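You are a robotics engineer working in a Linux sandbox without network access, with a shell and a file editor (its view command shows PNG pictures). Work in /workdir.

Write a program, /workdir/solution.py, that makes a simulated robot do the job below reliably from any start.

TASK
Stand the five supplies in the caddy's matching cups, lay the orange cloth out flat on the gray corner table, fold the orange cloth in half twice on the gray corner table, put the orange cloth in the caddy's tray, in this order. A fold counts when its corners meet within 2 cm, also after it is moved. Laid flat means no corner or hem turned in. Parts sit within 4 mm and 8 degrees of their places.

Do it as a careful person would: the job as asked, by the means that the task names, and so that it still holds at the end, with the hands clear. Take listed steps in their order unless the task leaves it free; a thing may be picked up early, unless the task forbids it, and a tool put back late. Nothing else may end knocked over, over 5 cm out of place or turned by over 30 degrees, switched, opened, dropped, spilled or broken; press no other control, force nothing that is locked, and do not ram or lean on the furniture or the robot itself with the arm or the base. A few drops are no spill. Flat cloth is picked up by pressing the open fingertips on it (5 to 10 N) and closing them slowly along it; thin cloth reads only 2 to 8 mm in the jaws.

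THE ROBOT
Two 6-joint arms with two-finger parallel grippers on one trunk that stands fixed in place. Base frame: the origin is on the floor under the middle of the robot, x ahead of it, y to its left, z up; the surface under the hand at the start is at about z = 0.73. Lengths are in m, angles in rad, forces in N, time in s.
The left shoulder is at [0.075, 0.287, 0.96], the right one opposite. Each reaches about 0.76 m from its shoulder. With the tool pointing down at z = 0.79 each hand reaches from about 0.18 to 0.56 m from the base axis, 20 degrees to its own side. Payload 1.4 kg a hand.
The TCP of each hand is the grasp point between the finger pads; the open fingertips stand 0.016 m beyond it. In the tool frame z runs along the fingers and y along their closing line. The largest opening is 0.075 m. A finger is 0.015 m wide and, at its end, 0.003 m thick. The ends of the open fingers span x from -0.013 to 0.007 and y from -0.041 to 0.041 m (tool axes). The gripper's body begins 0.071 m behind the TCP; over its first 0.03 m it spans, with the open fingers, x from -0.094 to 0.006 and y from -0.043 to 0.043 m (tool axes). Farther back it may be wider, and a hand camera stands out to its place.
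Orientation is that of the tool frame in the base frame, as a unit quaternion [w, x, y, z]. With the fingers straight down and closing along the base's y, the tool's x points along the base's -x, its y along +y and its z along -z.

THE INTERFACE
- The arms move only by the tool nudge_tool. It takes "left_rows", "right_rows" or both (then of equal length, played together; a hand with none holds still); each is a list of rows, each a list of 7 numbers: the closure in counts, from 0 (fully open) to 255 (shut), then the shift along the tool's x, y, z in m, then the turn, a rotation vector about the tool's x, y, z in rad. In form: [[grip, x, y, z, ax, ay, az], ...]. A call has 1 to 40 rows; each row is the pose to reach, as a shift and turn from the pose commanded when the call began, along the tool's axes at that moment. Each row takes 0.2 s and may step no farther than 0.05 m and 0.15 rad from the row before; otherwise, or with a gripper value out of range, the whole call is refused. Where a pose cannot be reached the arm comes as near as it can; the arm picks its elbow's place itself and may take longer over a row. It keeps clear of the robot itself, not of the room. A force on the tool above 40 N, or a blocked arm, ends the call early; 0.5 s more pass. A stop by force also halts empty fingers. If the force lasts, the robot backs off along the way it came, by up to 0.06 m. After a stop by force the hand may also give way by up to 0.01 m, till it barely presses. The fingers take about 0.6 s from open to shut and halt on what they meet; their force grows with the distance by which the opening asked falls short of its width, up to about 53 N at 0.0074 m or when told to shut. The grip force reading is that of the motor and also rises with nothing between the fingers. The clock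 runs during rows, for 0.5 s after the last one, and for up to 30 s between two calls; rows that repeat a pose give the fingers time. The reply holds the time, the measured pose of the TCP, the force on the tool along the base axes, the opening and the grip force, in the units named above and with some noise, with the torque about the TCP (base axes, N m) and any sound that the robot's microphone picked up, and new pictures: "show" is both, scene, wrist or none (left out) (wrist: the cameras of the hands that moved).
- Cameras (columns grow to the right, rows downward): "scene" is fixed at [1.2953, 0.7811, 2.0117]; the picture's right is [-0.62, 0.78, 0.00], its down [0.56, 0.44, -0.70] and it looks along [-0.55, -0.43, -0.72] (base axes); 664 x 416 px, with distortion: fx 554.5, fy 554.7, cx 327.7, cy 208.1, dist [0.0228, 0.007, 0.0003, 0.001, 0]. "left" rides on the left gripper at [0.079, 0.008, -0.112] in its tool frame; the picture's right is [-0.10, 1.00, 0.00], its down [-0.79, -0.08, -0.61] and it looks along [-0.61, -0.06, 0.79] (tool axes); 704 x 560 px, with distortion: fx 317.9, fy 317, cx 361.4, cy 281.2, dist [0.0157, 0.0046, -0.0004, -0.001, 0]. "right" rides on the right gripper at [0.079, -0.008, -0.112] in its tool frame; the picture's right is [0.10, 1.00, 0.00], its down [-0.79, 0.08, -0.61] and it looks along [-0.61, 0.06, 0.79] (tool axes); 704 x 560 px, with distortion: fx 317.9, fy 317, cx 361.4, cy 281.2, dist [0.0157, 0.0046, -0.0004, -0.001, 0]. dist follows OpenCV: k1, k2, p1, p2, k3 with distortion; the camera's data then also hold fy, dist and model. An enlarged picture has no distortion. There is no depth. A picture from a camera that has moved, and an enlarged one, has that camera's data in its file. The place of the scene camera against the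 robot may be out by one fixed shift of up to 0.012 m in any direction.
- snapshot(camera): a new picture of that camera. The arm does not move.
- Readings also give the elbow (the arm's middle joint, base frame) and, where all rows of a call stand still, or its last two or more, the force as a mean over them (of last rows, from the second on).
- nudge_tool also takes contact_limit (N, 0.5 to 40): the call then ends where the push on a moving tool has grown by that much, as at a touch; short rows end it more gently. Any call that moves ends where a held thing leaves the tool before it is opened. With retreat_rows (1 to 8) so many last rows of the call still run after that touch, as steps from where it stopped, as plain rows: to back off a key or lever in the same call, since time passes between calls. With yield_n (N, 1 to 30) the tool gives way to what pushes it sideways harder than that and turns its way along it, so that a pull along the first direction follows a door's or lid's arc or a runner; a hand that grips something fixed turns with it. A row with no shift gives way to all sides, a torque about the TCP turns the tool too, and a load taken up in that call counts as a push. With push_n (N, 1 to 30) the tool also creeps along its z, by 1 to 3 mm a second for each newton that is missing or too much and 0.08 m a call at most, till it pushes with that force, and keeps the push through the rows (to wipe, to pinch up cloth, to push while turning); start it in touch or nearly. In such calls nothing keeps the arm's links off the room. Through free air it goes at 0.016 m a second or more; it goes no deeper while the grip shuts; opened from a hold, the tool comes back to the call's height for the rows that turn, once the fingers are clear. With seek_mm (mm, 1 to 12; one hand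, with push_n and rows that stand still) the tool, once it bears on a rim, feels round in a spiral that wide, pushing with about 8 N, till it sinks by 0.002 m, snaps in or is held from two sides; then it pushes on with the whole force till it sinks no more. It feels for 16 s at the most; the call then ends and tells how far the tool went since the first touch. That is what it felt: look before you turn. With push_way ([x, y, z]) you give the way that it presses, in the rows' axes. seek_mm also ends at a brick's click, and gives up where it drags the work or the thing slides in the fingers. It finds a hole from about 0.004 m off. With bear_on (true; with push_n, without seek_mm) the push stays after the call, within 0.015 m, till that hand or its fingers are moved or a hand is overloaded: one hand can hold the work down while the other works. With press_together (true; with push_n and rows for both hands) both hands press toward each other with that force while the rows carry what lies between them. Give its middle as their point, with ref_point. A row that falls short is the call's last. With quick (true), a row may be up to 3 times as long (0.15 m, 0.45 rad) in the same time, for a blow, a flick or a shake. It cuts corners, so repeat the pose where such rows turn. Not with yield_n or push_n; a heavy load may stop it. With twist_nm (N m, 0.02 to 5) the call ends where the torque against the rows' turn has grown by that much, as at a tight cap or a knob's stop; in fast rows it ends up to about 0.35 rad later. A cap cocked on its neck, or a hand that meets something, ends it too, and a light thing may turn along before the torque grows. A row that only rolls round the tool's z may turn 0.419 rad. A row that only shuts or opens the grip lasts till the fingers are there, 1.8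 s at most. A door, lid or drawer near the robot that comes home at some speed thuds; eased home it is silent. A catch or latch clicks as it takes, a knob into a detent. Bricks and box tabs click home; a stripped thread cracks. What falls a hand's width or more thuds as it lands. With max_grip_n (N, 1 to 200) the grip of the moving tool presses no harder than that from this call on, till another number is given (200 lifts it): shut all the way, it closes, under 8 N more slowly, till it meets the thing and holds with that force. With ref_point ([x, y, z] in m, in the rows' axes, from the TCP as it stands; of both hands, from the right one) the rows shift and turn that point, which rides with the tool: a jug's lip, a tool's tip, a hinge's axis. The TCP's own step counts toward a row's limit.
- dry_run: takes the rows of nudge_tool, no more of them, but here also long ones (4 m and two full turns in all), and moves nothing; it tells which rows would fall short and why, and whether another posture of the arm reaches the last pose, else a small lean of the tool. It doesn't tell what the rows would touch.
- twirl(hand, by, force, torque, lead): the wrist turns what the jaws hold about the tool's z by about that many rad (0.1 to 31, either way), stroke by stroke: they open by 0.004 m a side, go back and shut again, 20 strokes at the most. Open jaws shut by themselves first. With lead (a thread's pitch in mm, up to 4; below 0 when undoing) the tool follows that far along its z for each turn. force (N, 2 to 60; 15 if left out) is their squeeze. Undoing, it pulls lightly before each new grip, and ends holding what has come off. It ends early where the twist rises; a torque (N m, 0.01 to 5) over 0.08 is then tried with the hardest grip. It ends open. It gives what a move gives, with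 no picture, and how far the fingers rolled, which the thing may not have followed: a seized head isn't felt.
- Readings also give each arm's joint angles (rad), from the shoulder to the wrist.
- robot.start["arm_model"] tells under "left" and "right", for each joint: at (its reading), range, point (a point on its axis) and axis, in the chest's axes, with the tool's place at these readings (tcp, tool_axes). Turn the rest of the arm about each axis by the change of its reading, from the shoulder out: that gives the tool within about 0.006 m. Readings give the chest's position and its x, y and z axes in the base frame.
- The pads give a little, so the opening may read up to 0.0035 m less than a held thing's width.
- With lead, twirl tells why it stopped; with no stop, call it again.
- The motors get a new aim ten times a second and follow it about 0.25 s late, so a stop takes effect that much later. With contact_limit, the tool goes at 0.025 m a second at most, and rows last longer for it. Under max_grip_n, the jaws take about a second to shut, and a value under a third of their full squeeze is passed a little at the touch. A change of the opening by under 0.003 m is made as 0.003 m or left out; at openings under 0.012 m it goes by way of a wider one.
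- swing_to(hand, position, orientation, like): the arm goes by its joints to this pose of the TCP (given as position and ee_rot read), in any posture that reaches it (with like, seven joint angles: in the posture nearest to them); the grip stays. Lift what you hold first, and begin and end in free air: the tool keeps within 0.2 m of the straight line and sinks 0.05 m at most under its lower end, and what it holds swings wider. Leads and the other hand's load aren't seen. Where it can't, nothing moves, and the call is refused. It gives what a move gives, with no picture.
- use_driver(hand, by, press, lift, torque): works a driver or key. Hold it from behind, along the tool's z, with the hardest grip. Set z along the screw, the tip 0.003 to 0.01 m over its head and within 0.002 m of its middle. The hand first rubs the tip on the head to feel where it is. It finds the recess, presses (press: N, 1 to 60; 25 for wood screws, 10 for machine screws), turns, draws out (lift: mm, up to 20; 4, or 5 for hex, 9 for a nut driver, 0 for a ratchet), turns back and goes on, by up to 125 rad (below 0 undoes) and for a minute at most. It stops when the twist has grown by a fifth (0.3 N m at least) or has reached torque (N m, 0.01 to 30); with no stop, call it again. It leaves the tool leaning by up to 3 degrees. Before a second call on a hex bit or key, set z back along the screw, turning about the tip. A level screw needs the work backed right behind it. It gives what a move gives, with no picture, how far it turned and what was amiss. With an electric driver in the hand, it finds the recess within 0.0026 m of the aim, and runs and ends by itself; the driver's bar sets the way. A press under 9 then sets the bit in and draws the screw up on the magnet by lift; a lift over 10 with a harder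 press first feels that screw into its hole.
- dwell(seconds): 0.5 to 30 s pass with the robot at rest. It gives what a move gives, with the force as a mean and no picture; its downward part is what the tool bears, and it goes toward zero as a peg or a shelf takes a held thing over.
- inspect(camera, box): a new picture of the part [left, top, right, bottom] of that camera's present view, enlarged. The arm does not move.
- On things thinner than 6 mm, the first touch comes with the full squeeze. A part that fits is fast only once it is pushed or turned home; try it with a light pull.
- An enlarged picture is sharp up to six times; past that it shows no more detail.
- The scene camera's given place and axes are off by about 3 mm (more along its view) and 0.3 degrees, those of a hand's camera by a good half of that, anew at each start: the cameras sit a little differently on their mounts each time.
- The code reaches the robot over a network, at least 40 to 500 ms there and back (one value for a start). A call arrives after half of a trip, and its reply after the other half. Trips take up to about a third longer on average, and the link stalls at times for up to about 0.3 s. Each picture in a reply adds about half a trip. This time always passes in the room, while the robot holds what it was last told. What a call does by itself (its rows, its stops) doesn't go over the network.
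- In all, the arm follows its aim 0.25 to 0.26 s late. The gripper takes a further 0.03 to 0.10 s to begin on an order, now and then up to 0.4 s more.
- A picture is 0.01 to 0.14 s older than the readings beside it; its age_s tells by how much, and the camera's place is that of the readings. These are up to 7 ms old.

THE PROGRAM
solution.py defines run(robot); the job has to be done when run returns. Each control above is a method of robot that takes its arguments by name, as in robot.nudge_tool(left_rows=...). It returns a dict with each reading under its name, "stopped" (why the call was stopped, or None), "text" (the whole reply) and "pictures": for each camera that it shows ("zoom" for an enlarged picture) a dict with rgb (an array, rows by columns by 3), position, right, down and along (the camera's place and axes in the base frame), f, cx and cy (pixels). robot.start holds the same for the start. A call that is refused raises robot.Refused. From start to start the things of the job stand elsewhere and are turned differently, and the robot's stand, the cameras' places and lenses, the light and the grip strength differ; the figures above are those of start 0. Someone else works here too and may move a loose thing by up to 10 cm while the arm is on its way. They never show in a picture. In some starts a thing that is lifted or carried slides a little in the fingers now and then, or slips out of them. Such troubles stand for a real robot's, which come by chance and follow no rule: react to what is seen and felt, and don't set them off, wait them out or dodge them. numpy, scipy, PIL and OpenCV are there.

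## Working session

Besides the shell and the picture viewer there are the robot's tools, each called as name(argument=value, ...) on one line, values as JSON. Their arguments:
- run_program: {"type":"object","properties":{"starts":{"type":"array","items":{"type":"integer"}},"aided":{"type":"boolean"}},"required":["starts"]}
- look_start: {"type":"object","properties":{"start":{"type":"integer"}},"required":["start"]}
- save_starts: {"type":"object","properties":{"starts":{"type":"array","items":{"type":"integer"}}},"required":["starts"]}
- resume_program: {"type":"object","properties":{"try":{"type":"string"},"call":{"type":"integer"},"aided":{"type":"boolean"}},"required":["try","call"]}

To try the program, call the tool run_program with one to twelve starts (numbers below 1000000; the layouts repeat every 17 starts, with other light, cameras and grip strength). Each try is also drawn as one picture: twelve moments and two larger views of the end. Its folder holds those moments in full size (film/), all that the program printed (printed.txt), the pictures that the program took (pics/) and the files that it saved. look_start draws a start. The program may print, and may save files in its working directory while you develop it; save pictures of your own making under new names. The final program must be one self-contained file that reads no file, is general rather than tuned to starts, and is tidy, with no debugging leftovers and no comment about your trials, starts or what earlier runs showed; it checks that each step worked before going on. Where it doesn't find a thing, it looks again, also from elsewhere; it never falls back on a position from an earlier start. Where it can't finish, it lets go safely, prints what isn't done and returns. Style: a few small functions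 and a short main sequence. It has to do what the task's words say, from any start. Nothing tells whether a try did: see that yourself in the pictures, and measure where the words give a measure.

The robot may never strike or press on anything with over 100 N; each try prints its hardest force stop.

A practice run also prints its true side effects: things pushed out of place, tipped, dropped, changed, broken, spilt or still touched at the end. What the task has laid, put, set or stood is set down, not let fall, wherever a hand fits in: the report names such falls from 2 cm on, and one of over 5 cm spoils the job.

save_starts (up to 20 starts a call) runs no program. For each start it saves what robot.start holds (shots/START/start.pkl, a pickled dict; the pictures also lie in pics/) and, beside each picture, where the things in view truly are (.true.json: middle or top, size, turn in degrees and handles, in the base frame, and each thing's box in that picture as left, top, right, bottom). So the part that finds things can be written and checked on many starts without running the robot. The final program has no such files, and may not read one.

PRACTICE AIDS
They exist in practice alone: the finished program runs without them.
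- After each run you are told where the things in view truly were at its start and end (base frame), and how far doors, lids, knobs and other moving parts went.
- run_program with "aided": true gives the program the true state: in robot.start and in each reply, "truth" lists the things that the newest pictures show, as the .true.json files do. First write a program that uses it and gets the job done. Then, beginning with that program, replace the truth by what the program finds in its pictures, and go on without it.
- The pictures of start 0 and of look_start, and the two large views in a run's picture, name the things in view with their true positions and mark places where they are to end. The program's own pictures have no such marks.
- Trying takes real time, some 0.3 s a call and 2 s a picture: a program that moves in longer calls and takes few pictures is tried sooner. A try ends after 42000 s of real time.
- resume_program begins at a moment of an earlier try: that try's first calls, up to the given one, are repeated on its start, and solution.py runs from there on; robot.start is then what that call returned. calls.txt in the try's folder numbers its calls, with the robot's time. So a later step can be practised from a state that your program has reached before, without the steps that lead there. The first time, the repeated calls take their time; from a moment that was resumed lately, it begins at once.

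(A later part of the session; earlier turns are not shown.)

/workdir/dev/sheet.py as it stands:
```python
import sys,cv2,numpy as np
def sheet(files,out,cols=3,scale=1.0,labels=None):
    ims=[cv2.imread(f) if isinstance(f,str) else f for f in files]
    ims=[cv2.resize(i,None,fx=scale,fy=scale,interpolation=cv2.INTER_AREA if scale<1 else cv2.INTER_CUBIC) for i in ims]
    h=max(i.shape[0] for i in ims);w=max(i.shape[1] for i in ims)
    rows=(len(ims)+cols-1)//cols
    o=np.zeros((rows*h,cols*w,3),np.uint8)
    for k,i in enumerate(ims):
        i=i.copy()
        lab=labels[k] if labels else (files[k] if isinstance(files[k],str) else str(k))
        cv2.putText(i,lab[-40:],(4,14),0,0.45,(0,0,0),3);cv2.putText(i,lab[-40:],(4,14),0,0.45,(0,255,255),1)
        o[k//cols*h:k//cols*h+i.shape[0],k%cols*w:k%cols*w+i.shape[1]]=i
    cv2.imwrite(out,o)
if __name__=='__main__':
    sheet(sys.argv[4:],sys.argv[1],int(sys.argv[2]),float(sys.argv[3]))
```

run_program(starts=[0,18,36,56,75,95,114,132,151,169,179,201], aided=true)

```text
start 0: the program ran to its end; ended at 286 s after 167 calls; force stops 0; side effects: none; picture: runs/020_start0/film.png
truly, at the start (base frame, m): green caddy middle [0.383, -0.144, 0.742], turned -97.0 degrees; alcohol bottle middle [0.412, -0.538, 0.748], turned -1.0 degrees; glue stick middle [0.354, -0.466, 0.778], turned -104.0 degrees; grease jar middle [0.279, -0.436, 0.758], turned -84.0 degrees; needle tube middle [0.349, -0.388, 0.773], turned -84.0 degrees; oil bottle middle [0.42, -0.341, 0.771], turned -84.0 degrees; orange cloth middle [0.554, 0.382, 0.731], its own corners [[0.41, 0.551, 0.731], [0.387, 0.249, 0.731], [0.689, 0.22, 0.731], [0.709, 0.519, 0.714]], 100% lying open; gray corner table top [0.456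, -0.085, 0.73], turned -90.0 degrees; caddy's tray top [0.348, -0.14, 0.734], turned -97.0 degrees; supplies board middle [0.349, -0.388, 0.736], turned -84.0 degrees; teal t-shirt middle [0.529, -0.59, 0.772], its own corners (two of the hem, then the upper outer ends) [[0.434, -0.6, 0.732], [0.55, -0.577, 0.731], [0.434, -0.664, 0.74], [0.452, -0.527, 0.733]], the middle of its top edge [0.613, -0.642, 0.74], 11% lying open
truly, at the end (base frame, m): green caddy middle [0.383, -0.144, 0.742], turned -97.0 degrees; alcohol bottle middle [0.412, -0.538, 0.748], turned -1.0 degrees; glue stick middle [0.354, -0.466, 0.778], turned -104.0 degrees; grease jar middle [0.279, -0.436, 0.758], turned -84.0 degrees; needle tube middle [0.349, -0.388, 0.773], turned -84.0 degrees; oil bottle middle [0.42, -0.341, 0.771], turned -84.0 degrees; orange cloth middle [0.295, 0.175, 0.739], its own corners [[0.258, 0.33, 0.759], [0.281, 0.04, 0.736], [0.287, 0.027, 0.736], [0.227, 0.313, 0.731]], 28% lying open; gray corner table top [0.456, -0.085, 0.73], turned -90.0 degrees; caddy's tray top [0.348, -0.14, 0.734], turned -97.0 degrees; supplies board middle [0.349, -0.388, 0.736], turned -84.0 degrees; teal t-shirt middle [0.529, -0.59, 0.772], its own corners (two of the hem, then the upper outer ends) [[0.434, -0.6, 0.732], [0.55, -0.577, 0.731], [0.434, -0.664, 0.74], [0.452, -0.527, 0.733]], the middle of its top edge [0.613, -0.642, 0.74], 11% lying open
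ended Failed('the cloth is out of reach')

start 18: the program ran to its end; ended at 303 s after 164 calls; force stops 0; side effects: none; picture: runs/020_start18/film.png
truly, at the start (base frame, m): green caddy middle [0.437, -0.204, 0.742], turned -76.0 degrees; alcohol bottle middle [0.362, -0.483, 0.783], turned -87.0 degrees; glue stick middle [0.363, -0.407, 0.778], turned -93.0 degrees; grease jar middle [0.413, -0.549, 0.756], turned -146.0 degrees; needle tube middle [0.436, -0.451, 0.773], turned -93.0 degrees; oil bottle middle [0.513, -0.415, 0.771], turned -93.0 degrees; orange cloth middle [0.563, 0.342, 0.731], its own corners [[0.365, 0.441, 0.731], [0.461, 0.155, 0.731], [0.751, 0.246, 0.731], [0.655, 0.532, 0.733]], 100% lying open; gray corner table top [0.526, -0.156, 0.73], turned -90.0 degrees; caddy's tray top [0.403, -0.212, 0.734], turned -76.0 degrees; supplies board middle [0.436, -0.451, 0.736], turned -93.0 degrees; teal t-shirt middle [0.6, -0.661, 0.772], its own corners (two of the hem, then the upper outer ends) [[0.504, -0.671, 0.732], [0.621, -0.648, 0.731], [0.505, -0.735, 0.74], [0.523, -0.597, 0.733]], the middle of its top edge [0.683, -0.713, 0.74], 11% lying open
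truly, at the end (base frame, m): green caddy middle [0.437, -0.204, 0.742], turned -76.0 degrees; alcohol bottle middle [0.362, -0.483, 0.783], turned -87.0 degrees; glue stick middle [0.363, -0.407, 0.778], turned -93.0 degrees; grease jar middle [0.413, -0.549, 0.756], turned -146.0 degrees; needle tube middle [0.436, -0.451, 0.773], turned -93.0 degrees; oil bottle middle [0.513, -0.415, 0.771], turned -93.0 degrees; orange cloth middle [0.431, -0.233, 0.748], its own corners [[0.424, -0.164, 0.735], [0.383, -0.188, 0.741], [0.425, -0.158, 0.75], [0.328, -0.164, 0.738]], 25% lying open; gray corner table top [0.526, -0.156, 0.73], turned -90.0 degrees; caddy's tray top [0.403, -0.212, 0.734], turned -76.0 degrees; supplies board middle [0.436, -0.451, 0.736], turned -93.0 degrees

start 36: the program ran to its end; ended at 269 s after 157 calls; force stops 0; side effects: none; picture: runs/020_start36/film.png
truly, at the start (base frame, m): green caddy middle [0.367, -0.24, 0.742], turned -72.0 degrees; alcohol bottle middle [0.32, -0.617, 0.783], turned 25.0 degrees; glue stick middle [0.296, -0.568, 0.778], turned 34.0 degrees; grease jar middle [0.224, -0.615, 0.756], turned 144.0 degrees; needle tube middle [0.34, -0.543, 0.773], turned -102.0 degrees; oil bottle middle [0.422, -0.52, 0.771], turned -102.0 degrees; orange cloth middle [0.479, 0.28, 0.731], its own corners [[0.323, 0.438, 0.731], [0.322, 0.136, 0.731], [0.626, 0.129, 0.731], [0.626, 0.431, 0.733]], 100% lying open; gray corner table top [0.456, -0.226, 0.73], turned -90.0 degrees; caddy's tray top [0.333, -0.251, 0.734], turned -72.0 degrees; supplies board middle [0.34, -0.543, 0.736], turned -102.0 degrees
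truly, at the end (base frame, m): green caddy middle [0.367, -0.24, 0.742], turned -72.0 degrees; alcohol bottle middle [0.32, -0.617, 0.783], turned 25.0 degrees; glue stick middle [0.296, -0.568, 0.778], turned 34.0 degrees; grease jar middle [0.224, -0.615, 0.756], turned 144.0 degrees; needle tube middle [0.34, -0.543, 0.773], turned -102.0 degrees; oil bottle middle [0.422, -0.52, 0.771], turned -102.0 degrees; orange cloth middle [0.358, -0.258, 0.75], its own corners [[0.257, -0.182, 0.735], [0.281, -0.182, 0.747], [0.34, -0.261, 0.753], [0.338, -0.288, 0.735]], 23% lying open; gray corner table top [0.456, -0.226, 0.73], turned -90.0 degrees; caddy's tray top [0.333, -0.251, 0.734], turned -72.0 degrees; supplies board middle [0.34, -0.543, 0.736], turned -102.0 degrees

start 56: the program ran to its end; ended at 202 s after 112 calls; force stops 0; side effects: none; picture: runs/020_start56/film.png
truly, at the start (base frame, m): green caddy middle [0.367, -0.172, 0.742], turned -87.0 degrees; alcohol bottle middle [0.51, -0.393, 0.748], turned -82.0 degrees; glue stick middle [0.253, -0.408, 0.778], turned -87.0 degrees; grease jar middle [0.258, -0.488, 0.758], turned -87.0 degrees; needle tube middle [0.33, -0.444, 0.773], turned -87.0 degrees; oil bottle middle [0.318, -0.507, 0.771], turned 61.0 degrees; orange cloth middle [0.467, 0.307, 0.731], its own corners [[0.262, 0.392, 0.731], [0.379, 0.113, 0.731], [0.661, 0.224, 0.731], [0.545, 0.503, 0.733]], 100% lying open; gray corner table top [0.456, -0.156, 0.73], turned -90.0 degrees; caddy's tray top [0.332, -0.174, 0.734], turned -87.0 degrees; supplies board middle [0.33, -0.444, 0.736], turned -87.0 degrees; teal t-shirt middle [0.529, -0.661, 0.772], its own corners (two of the hem, then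 the upper outer ends) [[0.434, -0.671, 0.732], [0.55, -0.648, 0.731], [0.434, -0.735, 0.74], [0.452, -0.597, 0.733]], the middle of its top edge [0.613, -0.713, 0.74], 11% lying open
truly, at the end (base frame, m): green caddy middle [0.367, -0.172, 0.742], turned -87.0 degrees; alcohol bottle middle [0.51, -0.393, 0.748], turned -82.0 degrees; glue stick middle [0.253, -0.408, 0.778], turned -87.0 degrees; grease jar middle [0.258, -0.488, 0.758], turned -87.0 degrees; needle tube middle [0.33, -0.444, 0.773], turned -87.0 degrees; oil bottle middle [0.318, -0.507, 0.771], turned 61.0 degrees; orange cloth middle [0.348, 0.205, 0.743], its own corners [[0.284, 0.274, 0.737], [0.29, 0.263, 0.749], [0.26, 0.225, 0.731], [0.363, 0.308, 0.741]], 27% lying open; gray corner table top [0.456, -0.156, 0.73], turned -90.0 degrees; caddy's tray top [0.332, -0.174, 0.734], turned -87.0 degrees; supplies board middle [0.33, -0.444, 0.736], turned -87.0 degrees; teal t-shirt middle [0.529, -0.661, 0.772], its own corners (two of the hem, then the upper outer ends) [[0.434, -0.671, 0.732], [0.55, -0.648, 0.731], [0.434, -0.735, 0.74], [0.452, -0.597, 0.733]], the middle of its top edge [0.613, -0.713, 0.74], 11% lying open
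ended Failed('the cloth is out of reach')

start 75: the program ran to its end; ended at 472 s after 217 calls; force stops 0; side effects: bed cloth is still touched; picture: runs/020_start75/film.png
truly, at the start (base frame, m): green caddy middle [0.366, -0.118, 0.742], turned -70.0 degrees; alcohol bottle middle [0.396, -0.557, 0.777], turned -10.0 degrees; glue stick middle [0.458, -0.519, 0.778], turned -8.0 degrees; grease jar middle [0.238, -0.557, 0.752], turned 30.0 degrees; needle tube middle [0.364, -0.444, 0.773], turned -102.0 degrees; oil bottle middle [0.344, -0.509, 0.771], turned -2.0 degrees; orange cloth middle [0.465, 0.316, 0.731], its own corners [[0.301, 0.465, 0.731], [0.315, 0.163, 0.731], [0.619, 0.172, 0.731], [0.604, 0.474, 0.733]], 100% lying open; gray corner table top [0.456, -0.156, 0.73], turned -90.0 degrees; caddy's tray top [0.333, -0.13, 0.734], turned -70.0 degrees; supplies board middle [0.364, -0.444, 0.736], turned -102.0 degrees
truly, at the end (base frame, m): green caddy middle [0.366, -0.118, 0.742], turned -70.0 degrees; alcohol bottle middle [0.396, -0.557, 0.777], turned -10.0 degrees; glue stick middle [0.458, -0.519, 0.778], turned -8.0 degrees; grease jar middle [0.238, -0.557, 0.752], turned 30.0 degrees; needle tube middle [0.364, -0.444, 0.773], turned -102.0 degrees; oil bottle middle [0.344, -0.509, 0.771], turned -2.0 degrees; orange cloth middle [0.358, 0.207, 0.749], its own corners [[0.368, 0.361, 0.738], [0.323, 0.075, 0.753], [0.332, 0.063, 0.747], [0.372, 0.341, 0.747]], 22% lying open; gray corner table top [0.456, -0.156, 0.73], turned -90.0 degrees; caddy's tray top [0.333, -0.13, 0.734], turned -70.0 degrees
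ended TimeUp()

start 95: the program ran to its end; ended at 288 s after 165 calls; force stops 0; side effects: none; picture: runs/020_start95/film.png
truly, at the start (base frame, m): green caddy middle [0.381, -0.235, 0.742], turned -94.0 degrees; alcohol bottle middle [0.399, -0.608, 0.748], turned 179.0 degrees; glue stick middle [0.19, -0.554, 0.772], turned 122.0 degrees; grease jar middle [0.282, -0.534, 0.758], turned 28.0 degrees; needle tube middle [0.325, -0.455, 0.773], turned -90.0 degrees; oil bottle middle [0.452, -0.471, 0.765], turned 20.0 degrees; orange cloth middle [0.47, 0.351, 0.731], its own corners [[0.298, 0.491, 0.731], [0.33, 0.19, 0.731], [0.633, 0.217, 0.731], [0.6, 0.517, 0.733]], 100% lying open; gray corner table top [0.456, -0.156, 0.73], turned -90.0 degrees; caddy's tray top [0.346, -0.233, 0.734], turned -94.0 degrees; supplies board middle [0.325, -0.455, 0.736], turned -90.0 degrees; teal t-shirt middle [0.529, -0.661, 0.772], its own corners (two of the hem, then the upper outer ends) [[0.434, -0.671, 0.732], [0.55, -0.648, 0.731], [0.434, -0.735, 0.74], [0.452, -0.597, 0.733]], the middle of its top edge [0.613, -0.713, 0.74], 11% lying open
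truly, at the end (base frame, m): green caddy middle [0.381, -0.235, 0.742], turned -94.0 degrees; alcohol bottle middle [0.399, -0.608, 0.748], turned 179.0 degrees; glue stick middle [0.19, -0.554, 0.772], turned 122.0 degrees; grease jar middle [0.282, -0.534, 0.758], turned 28.0 degrees; needle tube middle [0.34, -0.35, 0.738], turned -94.0 degrees; oil bottle middle [0.452, -0.471, 0.765], turned 20.0 degrees; orange cloth middle [0.351, -0.261, 0.747], its own corners [[0.384, -0.201, 0.735], [0.425, -0.234, 0.749], [0.388, -0.182, 0.735], [0.289, -0.181, 0.736]], 23% lying open; gray corner table top [0.456, -0.156, 0.73], turned -90.0 degrees; caddy's tray top [0.346, -0.233, 0.734], turned -94.0 degrees; supplies board middle [0.325, -0.456, 0.736], turned -90.0 degrees; teal t-shirt middle [0.529, -0.661, 0.772], its own corners (two of the hem, then the upper outer ends) [[0.434, -0.671, 0.732], [0.55, -0.648, 0.731], [0.434, -0.735, 0.74], [0.452, -0.597, 0.733]], the middle of its top edge [0.613, -0.713, 0.74], 11% lying open

start 114: the program ran to its end; ended at 292 s after 152 calls; force stops 0; side effects: none; picture: runs/020_start114/film.png
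truly, at the start (base frame, m): green caddy middle [0.464, -0.186, 0.742], turned -77.0 degrees; alcohol bottle middle [0.369, -0.441, 0.783], turned -170.0 degrees; glue stick middle [0.429, -0.555, 0.778], turned 1.0 degrees; grease jar middle [0.289, -0.508, 0.758], turned 99.0 degrees; needle tube middle [0.414, -0.47, 0.773], turned -107.0 degrees; oil bottle middle [0.358, -0.53, 0.771], turned 106.0 degrees; orange cloth middle [0.534, 0.31, 0.731], its own corners [[0.38, 0.469, 0.731], [0.376, 0.167, 0.731], [0.679, 0.157, 0.731], [0.683, 0.459, 0.733]], 100% lying open; gray corner table top [0.526, -0.156, 0.73], turned -90.0 degrees; caddy's tray top [0.43, -0.194, 0.734], turned -77.0 degrees; supplies board middle [0.414, -0.47, 0.736], turned -107.0 degrees; teal t-shirt middle [0.6, -0.661, 0.772], its own corners (two of the hem, then the upper outer ends) [[0.504, -0.671, 0.732], [0.621, -0.648, 0.731], [0.505, -0.735, 0.74], [0.523, -0.597, 0.733]], the middle of its top edge [0.683, -0.713, 0.74], 11% lying open
truly, at the end (base frame, m): green caddy middle [0.464, -0.186, 0.742], turned -77.0 degrees; alcohol bottle middle [0.369, -0.441, 0.783], turned -170.0 degrees; glue stick middle [0.429, -0.555, 0.778], turned 1.0 degrees; grease jar middle [0.289, -0.508, 0.758], turned 99.0 degrees; needle tube middle [0.414, -0.47, 0.773], turned -107.0 degrees; oil bottle middle [0.358, -0.53, 0.771], turned 106.0 degrees; orange cloth middle [0.448, -0.192, 0.748], its own corners [[0.355, -0.125, 0.742], [0.369, -0.115, 0.745], [0.425, -0.208, 0.743], [0.376, -0.223, 0.735]], 26% lying open; gray corner table top [0.526, -0.156, 0.73], turned -90.0 degrees; caddy's tray top [0.43, -0.194, 0.734], turned -77.0 degrees; supplies board middle [0.414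, -0.47, 0.736], turned -107.0 degrees

start 132: the program ran to its end; ended at 278 s after 142 calls; force stops 0; side effects: none; picture: runs/020_start132/film.png
truly, at the start (base frame, m): green caddy middle [0.367, -0.285, 0.742], turned -89.0 degrees; alcohol bottle middle [0.394, -0.625, 0.777], turned 161.0 degrees; glue stick middle [0.289, -0.628, 0.772], turned 164.0 degrees; grease jar middle [0.463, -0.501, 0.758], turned -62.0 degrees; needle tube middle [0.348, -0.511, 0.773], turned -95.0 degrees; oil bottle middle [0.492, -0.6, 0.74], turned 85.0 degrees; orange cloth middle [0.539, 0.247, 0.731], its own corners [[0.405, 0.424, 0.731], [0.364, 0.125, 0.731], [0.664, 0.077, 0.731], [0.705, 0.376, 0.723]], 100% lying open; gray corner table top [0.456, -0.226, 0.73], turned -90.0 degrees; caddy's tray top [0.332, -0.285, 0.734], turned -89.0 degrees; supplies board middle [0.348, -0.511, 0.736], turned -95.0 degrees
truly, at the end (base frame, m): green caddy middle [0.367, -0.285, 0.742], turned -89.0 degrees; alcohol bottle middle [0.394, -0.625, 0.777], turned 161.0 degrees; glue stick middle [0.289, -0.628, 0.772], turned 164.0 degrees; grease jar middle [0.463, -0.501, 0.758], turned -62.0 degrees; needle tube middle [0.348, -0.511, 0.773], turned -95.0 degrees; oil bottle middle [0.492, -0.6, 0.74], turned 85.0 degrees; orange cloth middle [0.333, -0.27, 0.749], its own corners [[0.319, -0.198, 0.767], [0.289, -0.235, 0.754], [0.312, -0.225, 0.735], [0.398, -0.227, 0.74]], 19% lying open; gray corner table top [0.456, -0.226, 0.73], turned -90.0 degrees; caddy's tray top [0.332, -0.285, 0.734], turned -89.0 degrees; supplies board middle [0.348, -0.511, 0.736], turned -95.0 degrees

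start 151: the program ran to its end; ended at 398 s after 226 calls; force stops 0; side effects: none; picture: runs/020_start151/film.png
truly, at the start (base frame, m): green caddy middle [0.416, -0.181, 0.742], turned -91.0 degrees; alcohol bottle middle [0.561, -0.471, 0.748], turned -87.0 degrees; glue stick middle [0.414, -0.514, 0.772], turned -124.0 degrees; grease jar middle [0.304, -0.504, 0.756], turned 171.0 degrees; needle tube middle [0.376, -0.409, 0.773], turned -89.0 degrees; oil bottle middle [0.489, -0.403, 0.771], turned -82.0 degrees; orange cloth middle [0.515, 0.391, 0.731], its own corners [[0.349, 0.539, 0.731], [0.368, 0.237, 0.731], [0.671, 0.25, 0.731], [0.652, 0.551, 0.733]], 100% lying open; gray corner table top [0.491, -0.12, 0.73], turned -90.0 degrees; caddy's tray top [0.381, -0.181, 0.734], turned -91.0 degrees; supplies board middle [0.376, -0.409, 0.736], turned -89.0 degrees; teal t-shirt middle [0.564, -0.625, 0.772], its own corners (two of the hem, then the upper outer ends) [[0.469, -0.635, 0.732], [0.586, -0.613, 0.731], [0.47, -0.7, 0.74], [0.488, -0.562, 0.733]], the middle of its top edge [0.648, -0.678, 0.74], 11% lying open
truly, at the end (base frame, m): green caddy middle [0.416, -0.181, 0.742], turned -91.0 degrees; alcohol bottle middle [0.561, -0.471, 0.748], turned -87.0 degrees; glue stick middle [0.414, -0.514, 0.772], turned -124.0 degrees; grease jar middle [0.304, -0.504, 0.756], turned 171.0 degrees; needle tube middle [0.376, -0.409, 0.773], turned -89.0 degrees; oil bottle middle [0.489, -0.403, 0.771], turned -82.0 degrees; orange cloth middle [0.331, 0.183, 0.739], its own corners [[0.309, 0.341, 0.731], [0.253, 0.063, 0.739], [0.255, 0.06, 0.738], [0.308, 0.318, 0.731]], 32% lying open; gray corner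 table top [0.491, -0.12, 0.73], turned -90.0 degrees; caddy's tray top [0.381, -0.181, 0.734], turned -91.0 degrees; supplies board middle [0.376, -0.409, 0.736], turned -89.0 degrees; teal t-shirt middle [0.564, -0.625, 0.772], its own corners (two of the hem, then the upper outer ends) [[0.469, -0.635, 0.732], [0.586, -0.613, 0.731], [0.47, -0.7, 0.74], [0.488, -0.562, 0.733]], the middle of its top edge [0.648, -0.678, 0.74], 11% lying open

start 169: the program ran to its end; ended at 286 s after 167 calls; force stops 0; side effects: none; picture: runs/020_start169/film.png
truly, at the start (base frame, m): green caddy middle [0.476, -0.137, 0.742], turned -84.0 degrees; alcohol bottle middle [0.445, -0.456, 0.783], turned 175.0 degrees; glue stick middle [0.274, -0.489, 0.772], turned -22.0 degrees; grease jar middle [0.353, -0.423, 0.758], turned -90.0 degrees; needle tube middle [0.428, -0.384, 0.773], turned -90.0 degrees; oil bottle middle [0.53, -0.358, 0.771], turned -135.0 degrees; orange cloth middle [0.539, 0.402, 0.731], its own corners [[0.35, 0.516, 0.731], [0.422, 0.223, 0.731], [0.718, 0.291, 0.731], [0.645, 0.584, 0.733]], 100% lying open; gray corner table top [0.526, -0.085, 0.73], turned -90.0 degrees; caddy's tray top [0.441, -0.14, 0.734], turned -84.0 degrees; supplies board middle [0.428, -0.384, 0.736], turned -90.0 degrees; teal t-shirt middle [0.6, -0.59, 0.772], its own corners (two of the hem, then the upper outer ends) [[0.504, -0.6, 0.732], [0.621, -0.577, 0.731], [0.505, -0.664, 0.74], [0.523, -0.527, 0.733]], the middle of its top edge [0.683, -0.642, 0.74], 11% lying open
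truly, at the end (base frame, m): green caddy middle [0.476, -0.137, 0.742], turned -84.0 degrees; alcohol bottle middle [0.445, -0.456, 0.783], turned 175.0 degrees; glue stick middle [0.274, -0.489, 0.772], turned -22.0 degrees; grease jar middle [0.353, -0.423, 0.758], turned -90.0 degrees; needle tube middle [0.428, -0.384, 0.773], turned -90.0 degrees; oil bottle middle [0.53, -0.358, 0.771], turned -135.0 degrees; orange cloth middle [0.464, -0.134, 0.748], its own corners [[0.448, -0.17, 0.735], [0.477, -0.108, 0.748], [0.462, -0.052, 0.742], [0.445, -0.067, 0.735]], 20% lying open; gray corner table top [0.526, -0.085, 0.73], turned -90.0 degrees; caddy's tray top [0.441, -0.14, 0.734], turned -84.0 degrees; supplies board middle [0.428, -0.384, 0.736], turned -90.0 degrees; teal t-shirt middle [0.6, -0.59, 0.772], its own corners (two of the hem, then the upper outer ends) [[0.504, -0.6, 0.732], [0.621, -0.577, 0.731], [0.505, -0.664, 0.74], [0.523, -0.527, 0.733]], the middle of its top edge [0.683, -0.642, 0.74], 11% lying open

start 179: the program ran to its end; ended at 273 s after 154 calls; force stops 0; side effects: none; picture: runs/020_start179/film.png
truly, at the start (base frame, m): green caddy middle [0.37, -0.129, 0.742], turned -68.0 degrees; alcohol bottle middle [0.528, -0.44, 0.748], turned -96.0 degrees; glue stick middle [0.201, -0.548, 0.772], turned -51.0 degrees; grease jar middle [0.289, -0.539, 0.756], turned -14.0 degrees; needle tube middle [0.337, -0.444, 0.773], turned -87.0 degrees; oil bottle middle [0.419, -0.56, 0.765], turned -41.0 degrees; orange cloth middle [0.549, 0.335, 0.73], its own corners [[0.386, 0.485, 0.731], [0.4, 0.183, 0.731], [0.704, 0.192, 0.731], [0.672, 0.476, 0.689]], 100% lying open; gray corner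 table top [0.456, -0.156, 0.73], turned -90.0 degrees; caddy's tray top [0.337, -0.143, 0.734], turned -68.0 degrees; supplies board middle [0.337, -0.444, 0.736], turned -87.0 degrees; teal t-shirt middle [0.529, -0.661, 0.772], its own corners (two of the hem, then the upper outer ends) [[0.434, -0.671, 0.732], [0.55, -0.648, 0.731], [0.434, -0.735, 0.74], [0.452, -0.597, 0.733]], the middle of its top edge [0.613, -0.713, 0.74], 11% lying open
truly, at the end (base frame, m): green caddy middle [0.37, -0.129, 0.742], turned -68.0 degrees; alcohol bottle middle [0.528, -0.44, 0.748], turned -96.0 degrees; glue stick middle [0.201, -0.548, 0.772], turned -51.0 degrees; grease jar middle [0.289, -0.539, 0.756], turned -14.0 degrees; needle tube middle [0.337, -0.444, 0.773], turned -87.0 degrees; oil bottle middle [0.419, -0.56, 0.765], turned -41.0 degrees; orange cloth middle [0.356, -0.136, 0.748], its own corners [[0.378, -0.15, 0.735], [0.311, -0.094, 0.735], [0.32, -0.122, 0.74], [0.271, -0.115, 0.735]], 22% lying open; gray corner table top [0.456, -0.156, 0.73], turned -90.0 degrees; caddy's tray top [0.337, -0.143, 0.734], turned -68.0 degrees; supplies board middle [0.337, -0.444, 0.736], turned -87.0 degrees; teal t-shirt middle [0.529, -0.661, 0.772], its own corners (two of the hem, then the upper outer ends) [[0.434, -0.671, 0.732], [0.55, -0.648, 0.731], [0.434, -0.735, 0.74], [0.452, -0.597, 0.733]], the middle of its top edge [0.613, -0.713, 0.74], 11% lying open

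start 201: the program ran to its end; ended at 285 s after 143 calls; force stops 0; side effects: none; picture: runs/020_start201/film.png
truly, at the start (base frame, m): green caddy middle [0.348, -0.216, 0.742], turned -102.0 degrees; alcohol bottle middle [0.397, -0.555, 0.783], turned 135.0 degrees; glue stick middle [0.427, -0.509, 0.772], turned 154.0 degrees; grease jar middle [0.197, -0.587, 0.756], turned -108.0 degrees; needle tube middle [0.29, -0.491, 0.773], turned -90.0 degrees; oil bottle middle [0.288, -0.569, 0.771], turned -17.0 degrees; orange cloth middle [0.537, 0.281, 0.73], its own corners [[0.375, 0.432, 0.731], [0.387, 0.13, 0.731], [0.69, 0.136, 0.731], [0.66, 0.419, 0.685]], 100% lying open; gray corner table top [0.42, -0.191, 0.73], turned -90.0 degrees; caddy's tray top [0.313, -0.209, 0.734], turned -102.0 degrees; supplies board middle [0.29, -0.491, 0.736], turned -90.0 degrees; teal t-shirt middle [0.493, -0.696, 0.772], its own corners (two of the hem, then the upper outer ends) [[0.398, -0.706, 0.732], [0.515, -0.683, 0.731], [0.399, -0.77, 0.74], [0.417, -0.633, 0.733]], the middle of its top edge [0.577, -0.749, 0.74], 11% lying open
truly, at the end (base frame, m): green caddy middle [0.348, -0.216, 0.742], turned -102.0 degrees; alcohol bottle middle [0.397, -0.555, 0.783], turned 135.0 degrees; glue stick middle [0.427, -0.509, 0.772], turned 154.0 degrees; grease jar middle [0.197, -0.587, 0.756], turned -108.0 degrees; needle tube middle [0.29, -0.491, 0.773], turned -90.0 degrees; oil bottle middle [0.288, -0.569, 0.771], turned -17.0 degrees; orange cloth middle [0.334, -0.196, 0.744], its own corners [[0.315, -0.229, 0.735], [0.278, -0.113, 0.735], [0.259, -0.136, 0.74], [0.28, -0.146, 0.735]], 24% lying open; gray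 corner table top [0.42, -0.191, 0.73], turned -90.0 degrees; caddy's tray top [0.313, -0.209, 0.734], turned -102.0 degrees; supplies board middle [0.29, -0.491, 0.736], turned -90.0 degrees; teal t-shirt middle [0.493, -0.696, 0.772], its own corners (two of the hem, then the upper outer ends) [[0.398, -0.706, 0.732], [0.515, -0.683, 0.731], [0.399, -0.77, 0.74], [0.417, -0.633, 0.733]], the middle of its top edge [0.577, -0.749, 0.74], 11% lying open
```

```bash
cd /workdir; for s in 0 75 151; do echo "== $s"; grep -v "^[0-9]* slid\| put over" runs/020_start$s/log.txt | sed 's/ F \[[^]]*\]//; s/ span.*//; s/ top .*//' | cut -d' ' -f2- | cut -c1-110; done; for s in 18 95 169; do echo "== $s"; grep -v "^[0-9]* slid" runs/020_start$s/log.txt | cut -d' ' -f2- | head -7 | cut -c1-150; done
```

```text
== 0
mode 0 [20,19,40]
fold1 [-3,6,2] [-7,6,1] z [2,3,1,1]
CYCLE [20,19,40] 12 5
 take [[-7,-4],[0,0]] grips [[21,59],[19,61]] stops 0 [3.2,2.1]
cyc_up [-4,14,-14] [35,20,12] z [13,13,27,1]
MOVE fell short
 moved [[-8,-11],[1,-20],[-1,-14],[-47,-34]]
CYCLE [20,19,40] 7 3
 take [[-10,1],[-1,-3]] grips [[21,62],[19,65]] stops 0 [4.0,2.7]
cyc_up [-12,14,19] [11,20,41] z [50,25,6,9]
MOVE fell short
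 moved [[-8,-13],[-12,-12],[1,-16],[-1,-11]]
CYCLE [20,19,40] 18 0
 take [[-33,17],[1,-1]] grips [[19,59],[19,56]] stops 0 [3.8,2.7]
cyc_up [-3,13,-4] [13,9,43] z [50,17,21,7]
 moved [[3,-2],[1,-1],[-20,-8],[-10,-4]]
CYCLE [30,19,40] 12 8
== 75
mode 0 [20,10,46]
MOVE fell short
fold1 [-7,4,1] [-7,5,1] z [2,2,1,1]
CYCLE [20,10,46] 12 5
 take [[-1,3],[3,2]] grips [[19,57],[19,55]] stops 0 [3.2,2.9]
cyc_up [-10,6,2] [-7,7,6] z [33,29,27,27]
MOVE fell short
 moved [[0,-9],[-1,-6],[11,-13],[13,-18]]
CYCLE [20,10,46] 7 3
 take [[0,2],[2,-2]] grips [[22,56],[20,56]] stops 0 [5.4,8.6]
cyc_up [-4,7,0] [-1,10,-1] z [26,22,22,27]
 moved [[-15,-5],[-17,-9],[5,-9],[-4,-15]]
CYCLE [20,10,46] 18 0
 take [[3,1],[2,0]] grips [[18,55],[19,56]] stops 0 [7.0,8.6]
cyc_up [-11,5,7] [-2,16,3] z [29,20,13,26]
 moved [[-3,-7],[4,-4],[9,-6],[5,-10]]
CYCLE [30,10,46] 12 8
 take [[0,-1],[2,1]] grips [[31,56],[29,55]] stops 0 [9.1,5.3]
cyc_up [-6,1,16] [1,15,0] z [23,28,12,23]
 moved [[11,-2],[-5,-2],[11,-7],[37,-5]]
CYCLE [20,10,46] 12 5
 take [[-2,1],[1,-2]] grips [[19,56],[19,56]] stops 0 [8.9,7.7]
cyc_up [-4,9,4] [-5,19,-10] z [25,25,21,35]
== 151
mode 0 [20,17,58]
fold1 [-4,6,2] [-7,7,1] z [2,3,1,1]
CYCLE [20,17,58] 12 5
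 take [[4,2],[-3,10]] grips [[24,75],[17,80]] stops 0 [7.5,8.1]
cyc_up [-1,8,1] [4,9,2] z [3,2,1,1]
MOVE fell short
 moved [[-6,-4],[3,-10],[13,-12],[6,-15]]
CYCLE [20,17,58] 7 3
 take [[5,41],[-3,9]] grips [[19,76],[18,73]] stops 1 [3.8,3.6]
cyc_up [-12,12,-6] [-8,14,6] z [8,15,21,2]
MOVE fell short
 moved [[-3,-15],[-9,-10],[-6,-13],[-7,-24]]
CYCLE [20,17,58] 18 0
 take [[1,9],[-2,10]] grips [[22,76],[20,74]] stops 0 [3.9,3.2]
cyc_up [-1,8,-2] [9,16,26] z [27,1,3,1]
 moved [[-11,6],[-16,10],[5,-1],[22,-1]]
CYCLE [30,17,58] 12 8
 take [[1,11],[-3,9]] grips [[34,78],[29,75]] stops 1 [4.6,8.5]
cyc_up [-6,6,5] [3,20,18] z [34,17,12,16]
MOVE fell short
 moved [[-5,-1],[-5,0],[8,-4],[-11,-9]]
CYCLE [20,17,58] 12 5
 take [[4,13],[-2,9]] grips [[22,74],[19,75]] stops 1 [5.5,3.8]
cyc_up [-1,1,2] [-9,26,8] z [11,25,23,3]
MOVE fell short
 moved [[-7,0],[-7,-1],[-2,-6],[0,-3]]
== 18
mode 1 [20,19,40]
 take [[0,-5],[-2,6]] grips [[22,58],[19,59]] F [9.0,13.6] stops 0 [2.2,1.9] span 265
fold1_up [-250,27,7] [-246,7,1] z [4,8,1,3] top 48
fold1_mid [135,37,68] [163,12,54] z [55,69,1,1] top 109
 found [[8,-14],[5,-12]]
 put over 6 left [[2,2],[3,0]] F [4.8,20.5] went [4,0]
fold1 [26,11,9] [62,1,3] z [4,10,1,1] top 26
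== 95
mode 1 [20,10,46]
 take [[-2,-3],[-1,0]] grips [[23,57],[19,55]] F [8.7,16.7] stops 1 [2.1,2.1] span 258
fold1_up [-260,15,5] [-256,10,23] z [26,6,1,3] top 51
fold1_mid [141,44,68] [190,31,73] z [74,69,1,1] top 111
 found [[2,-28],[-29,-30]]
 put over 4 left [[0,1],[0,0]] F [7.6,14.4] went [1,1]
fold1 [35,19,10] [8,-3,2] z [3,11,1,1] top 19
== 169
mode 1 [20,17,58]
 take [[-4,2],[-6,3]] grips [[19,73],[19,78]] F [10.5,11.2] stops 1 [2.6,2.2] span 261
fold1_up [-233,14,25] [-242,8,-2] z [1,26,1,3] top 56
fold1_mid [146,21,63] [152,8,24] z [25,64,1,1] top 101
 found [[6,-15],[-4,-13]]
 put over 5 left [[1,1],[3,0]] F [6.7,13.7] went [11,1]
MOVE fell short
```

```bash
cd /workdir; python dev/sheet.py dev/s1.png 5 0.4 $(for s in 18 95 169; do ls runs/020_start$s/z*fold1_up.jpg runs/020_start$s/z*fold1.jpg runs/020_start$s/z*fold2*.jpg; done; for s in 36 114 179; do ls runs/020_start$s/z*fold1.jpg runs/020_start$s/z*strip.jpg runs/020_start$s/z*fold2*.jpg; done)
```

```text
(no output)
```

View /workdir/dev/s1.png

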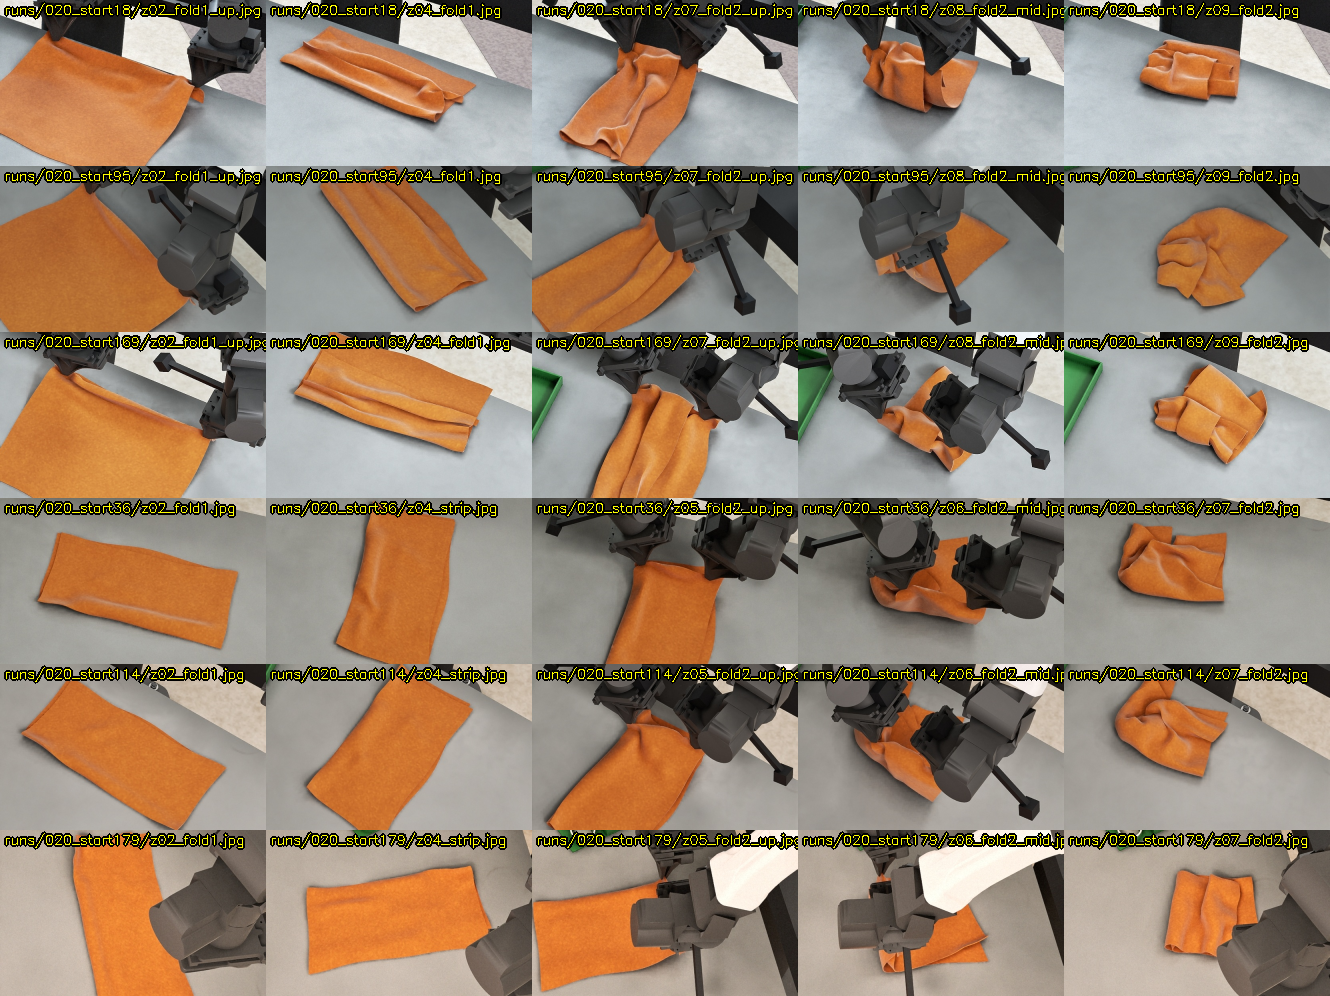

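```bash
cd /workdir; ls; ls dev src
```

```text
dev
pics
runs
shots
solution.py
src
start0
dev:
cal.pkl
core.py
dbg.py
exp1.py
exp10.py
exp11.py
exp12.py
exp13.py
exp2.py
exp3.py
exp4.py
exp5.py
exp6.py
exp7.py
exp8.py
exp9.py
fit3.pkl
free3.pkl
g1.py
lib0.py
lint.py
load.py
m1.py
m10.py
m11.py
m12.py
m2.py
m3.py
m4.py
m5.py
m6.py
m7.py
m8.py
m9.py
mk.sh
mock.py
ortho.py
prog.py
s1.png
s2.png
sheet.py
sim.py
sup.py
t1.py
t2.py
u1.py
u2.py
u3.py
u4.py
u5.py
u6.py
u7.py
u8.py
u9.py
v1.py
v2.py
v3.py
v4.py
v5.py
w1.py
w2.py
w3.py
w4.py
x1.py
x2.py
x3.py
x4.py
x5.py
x6.py
x7.py

src:
a_base.py
b_find.py
c_plan.py
d_supplies.py
e_see.py
f_cloth.py
```

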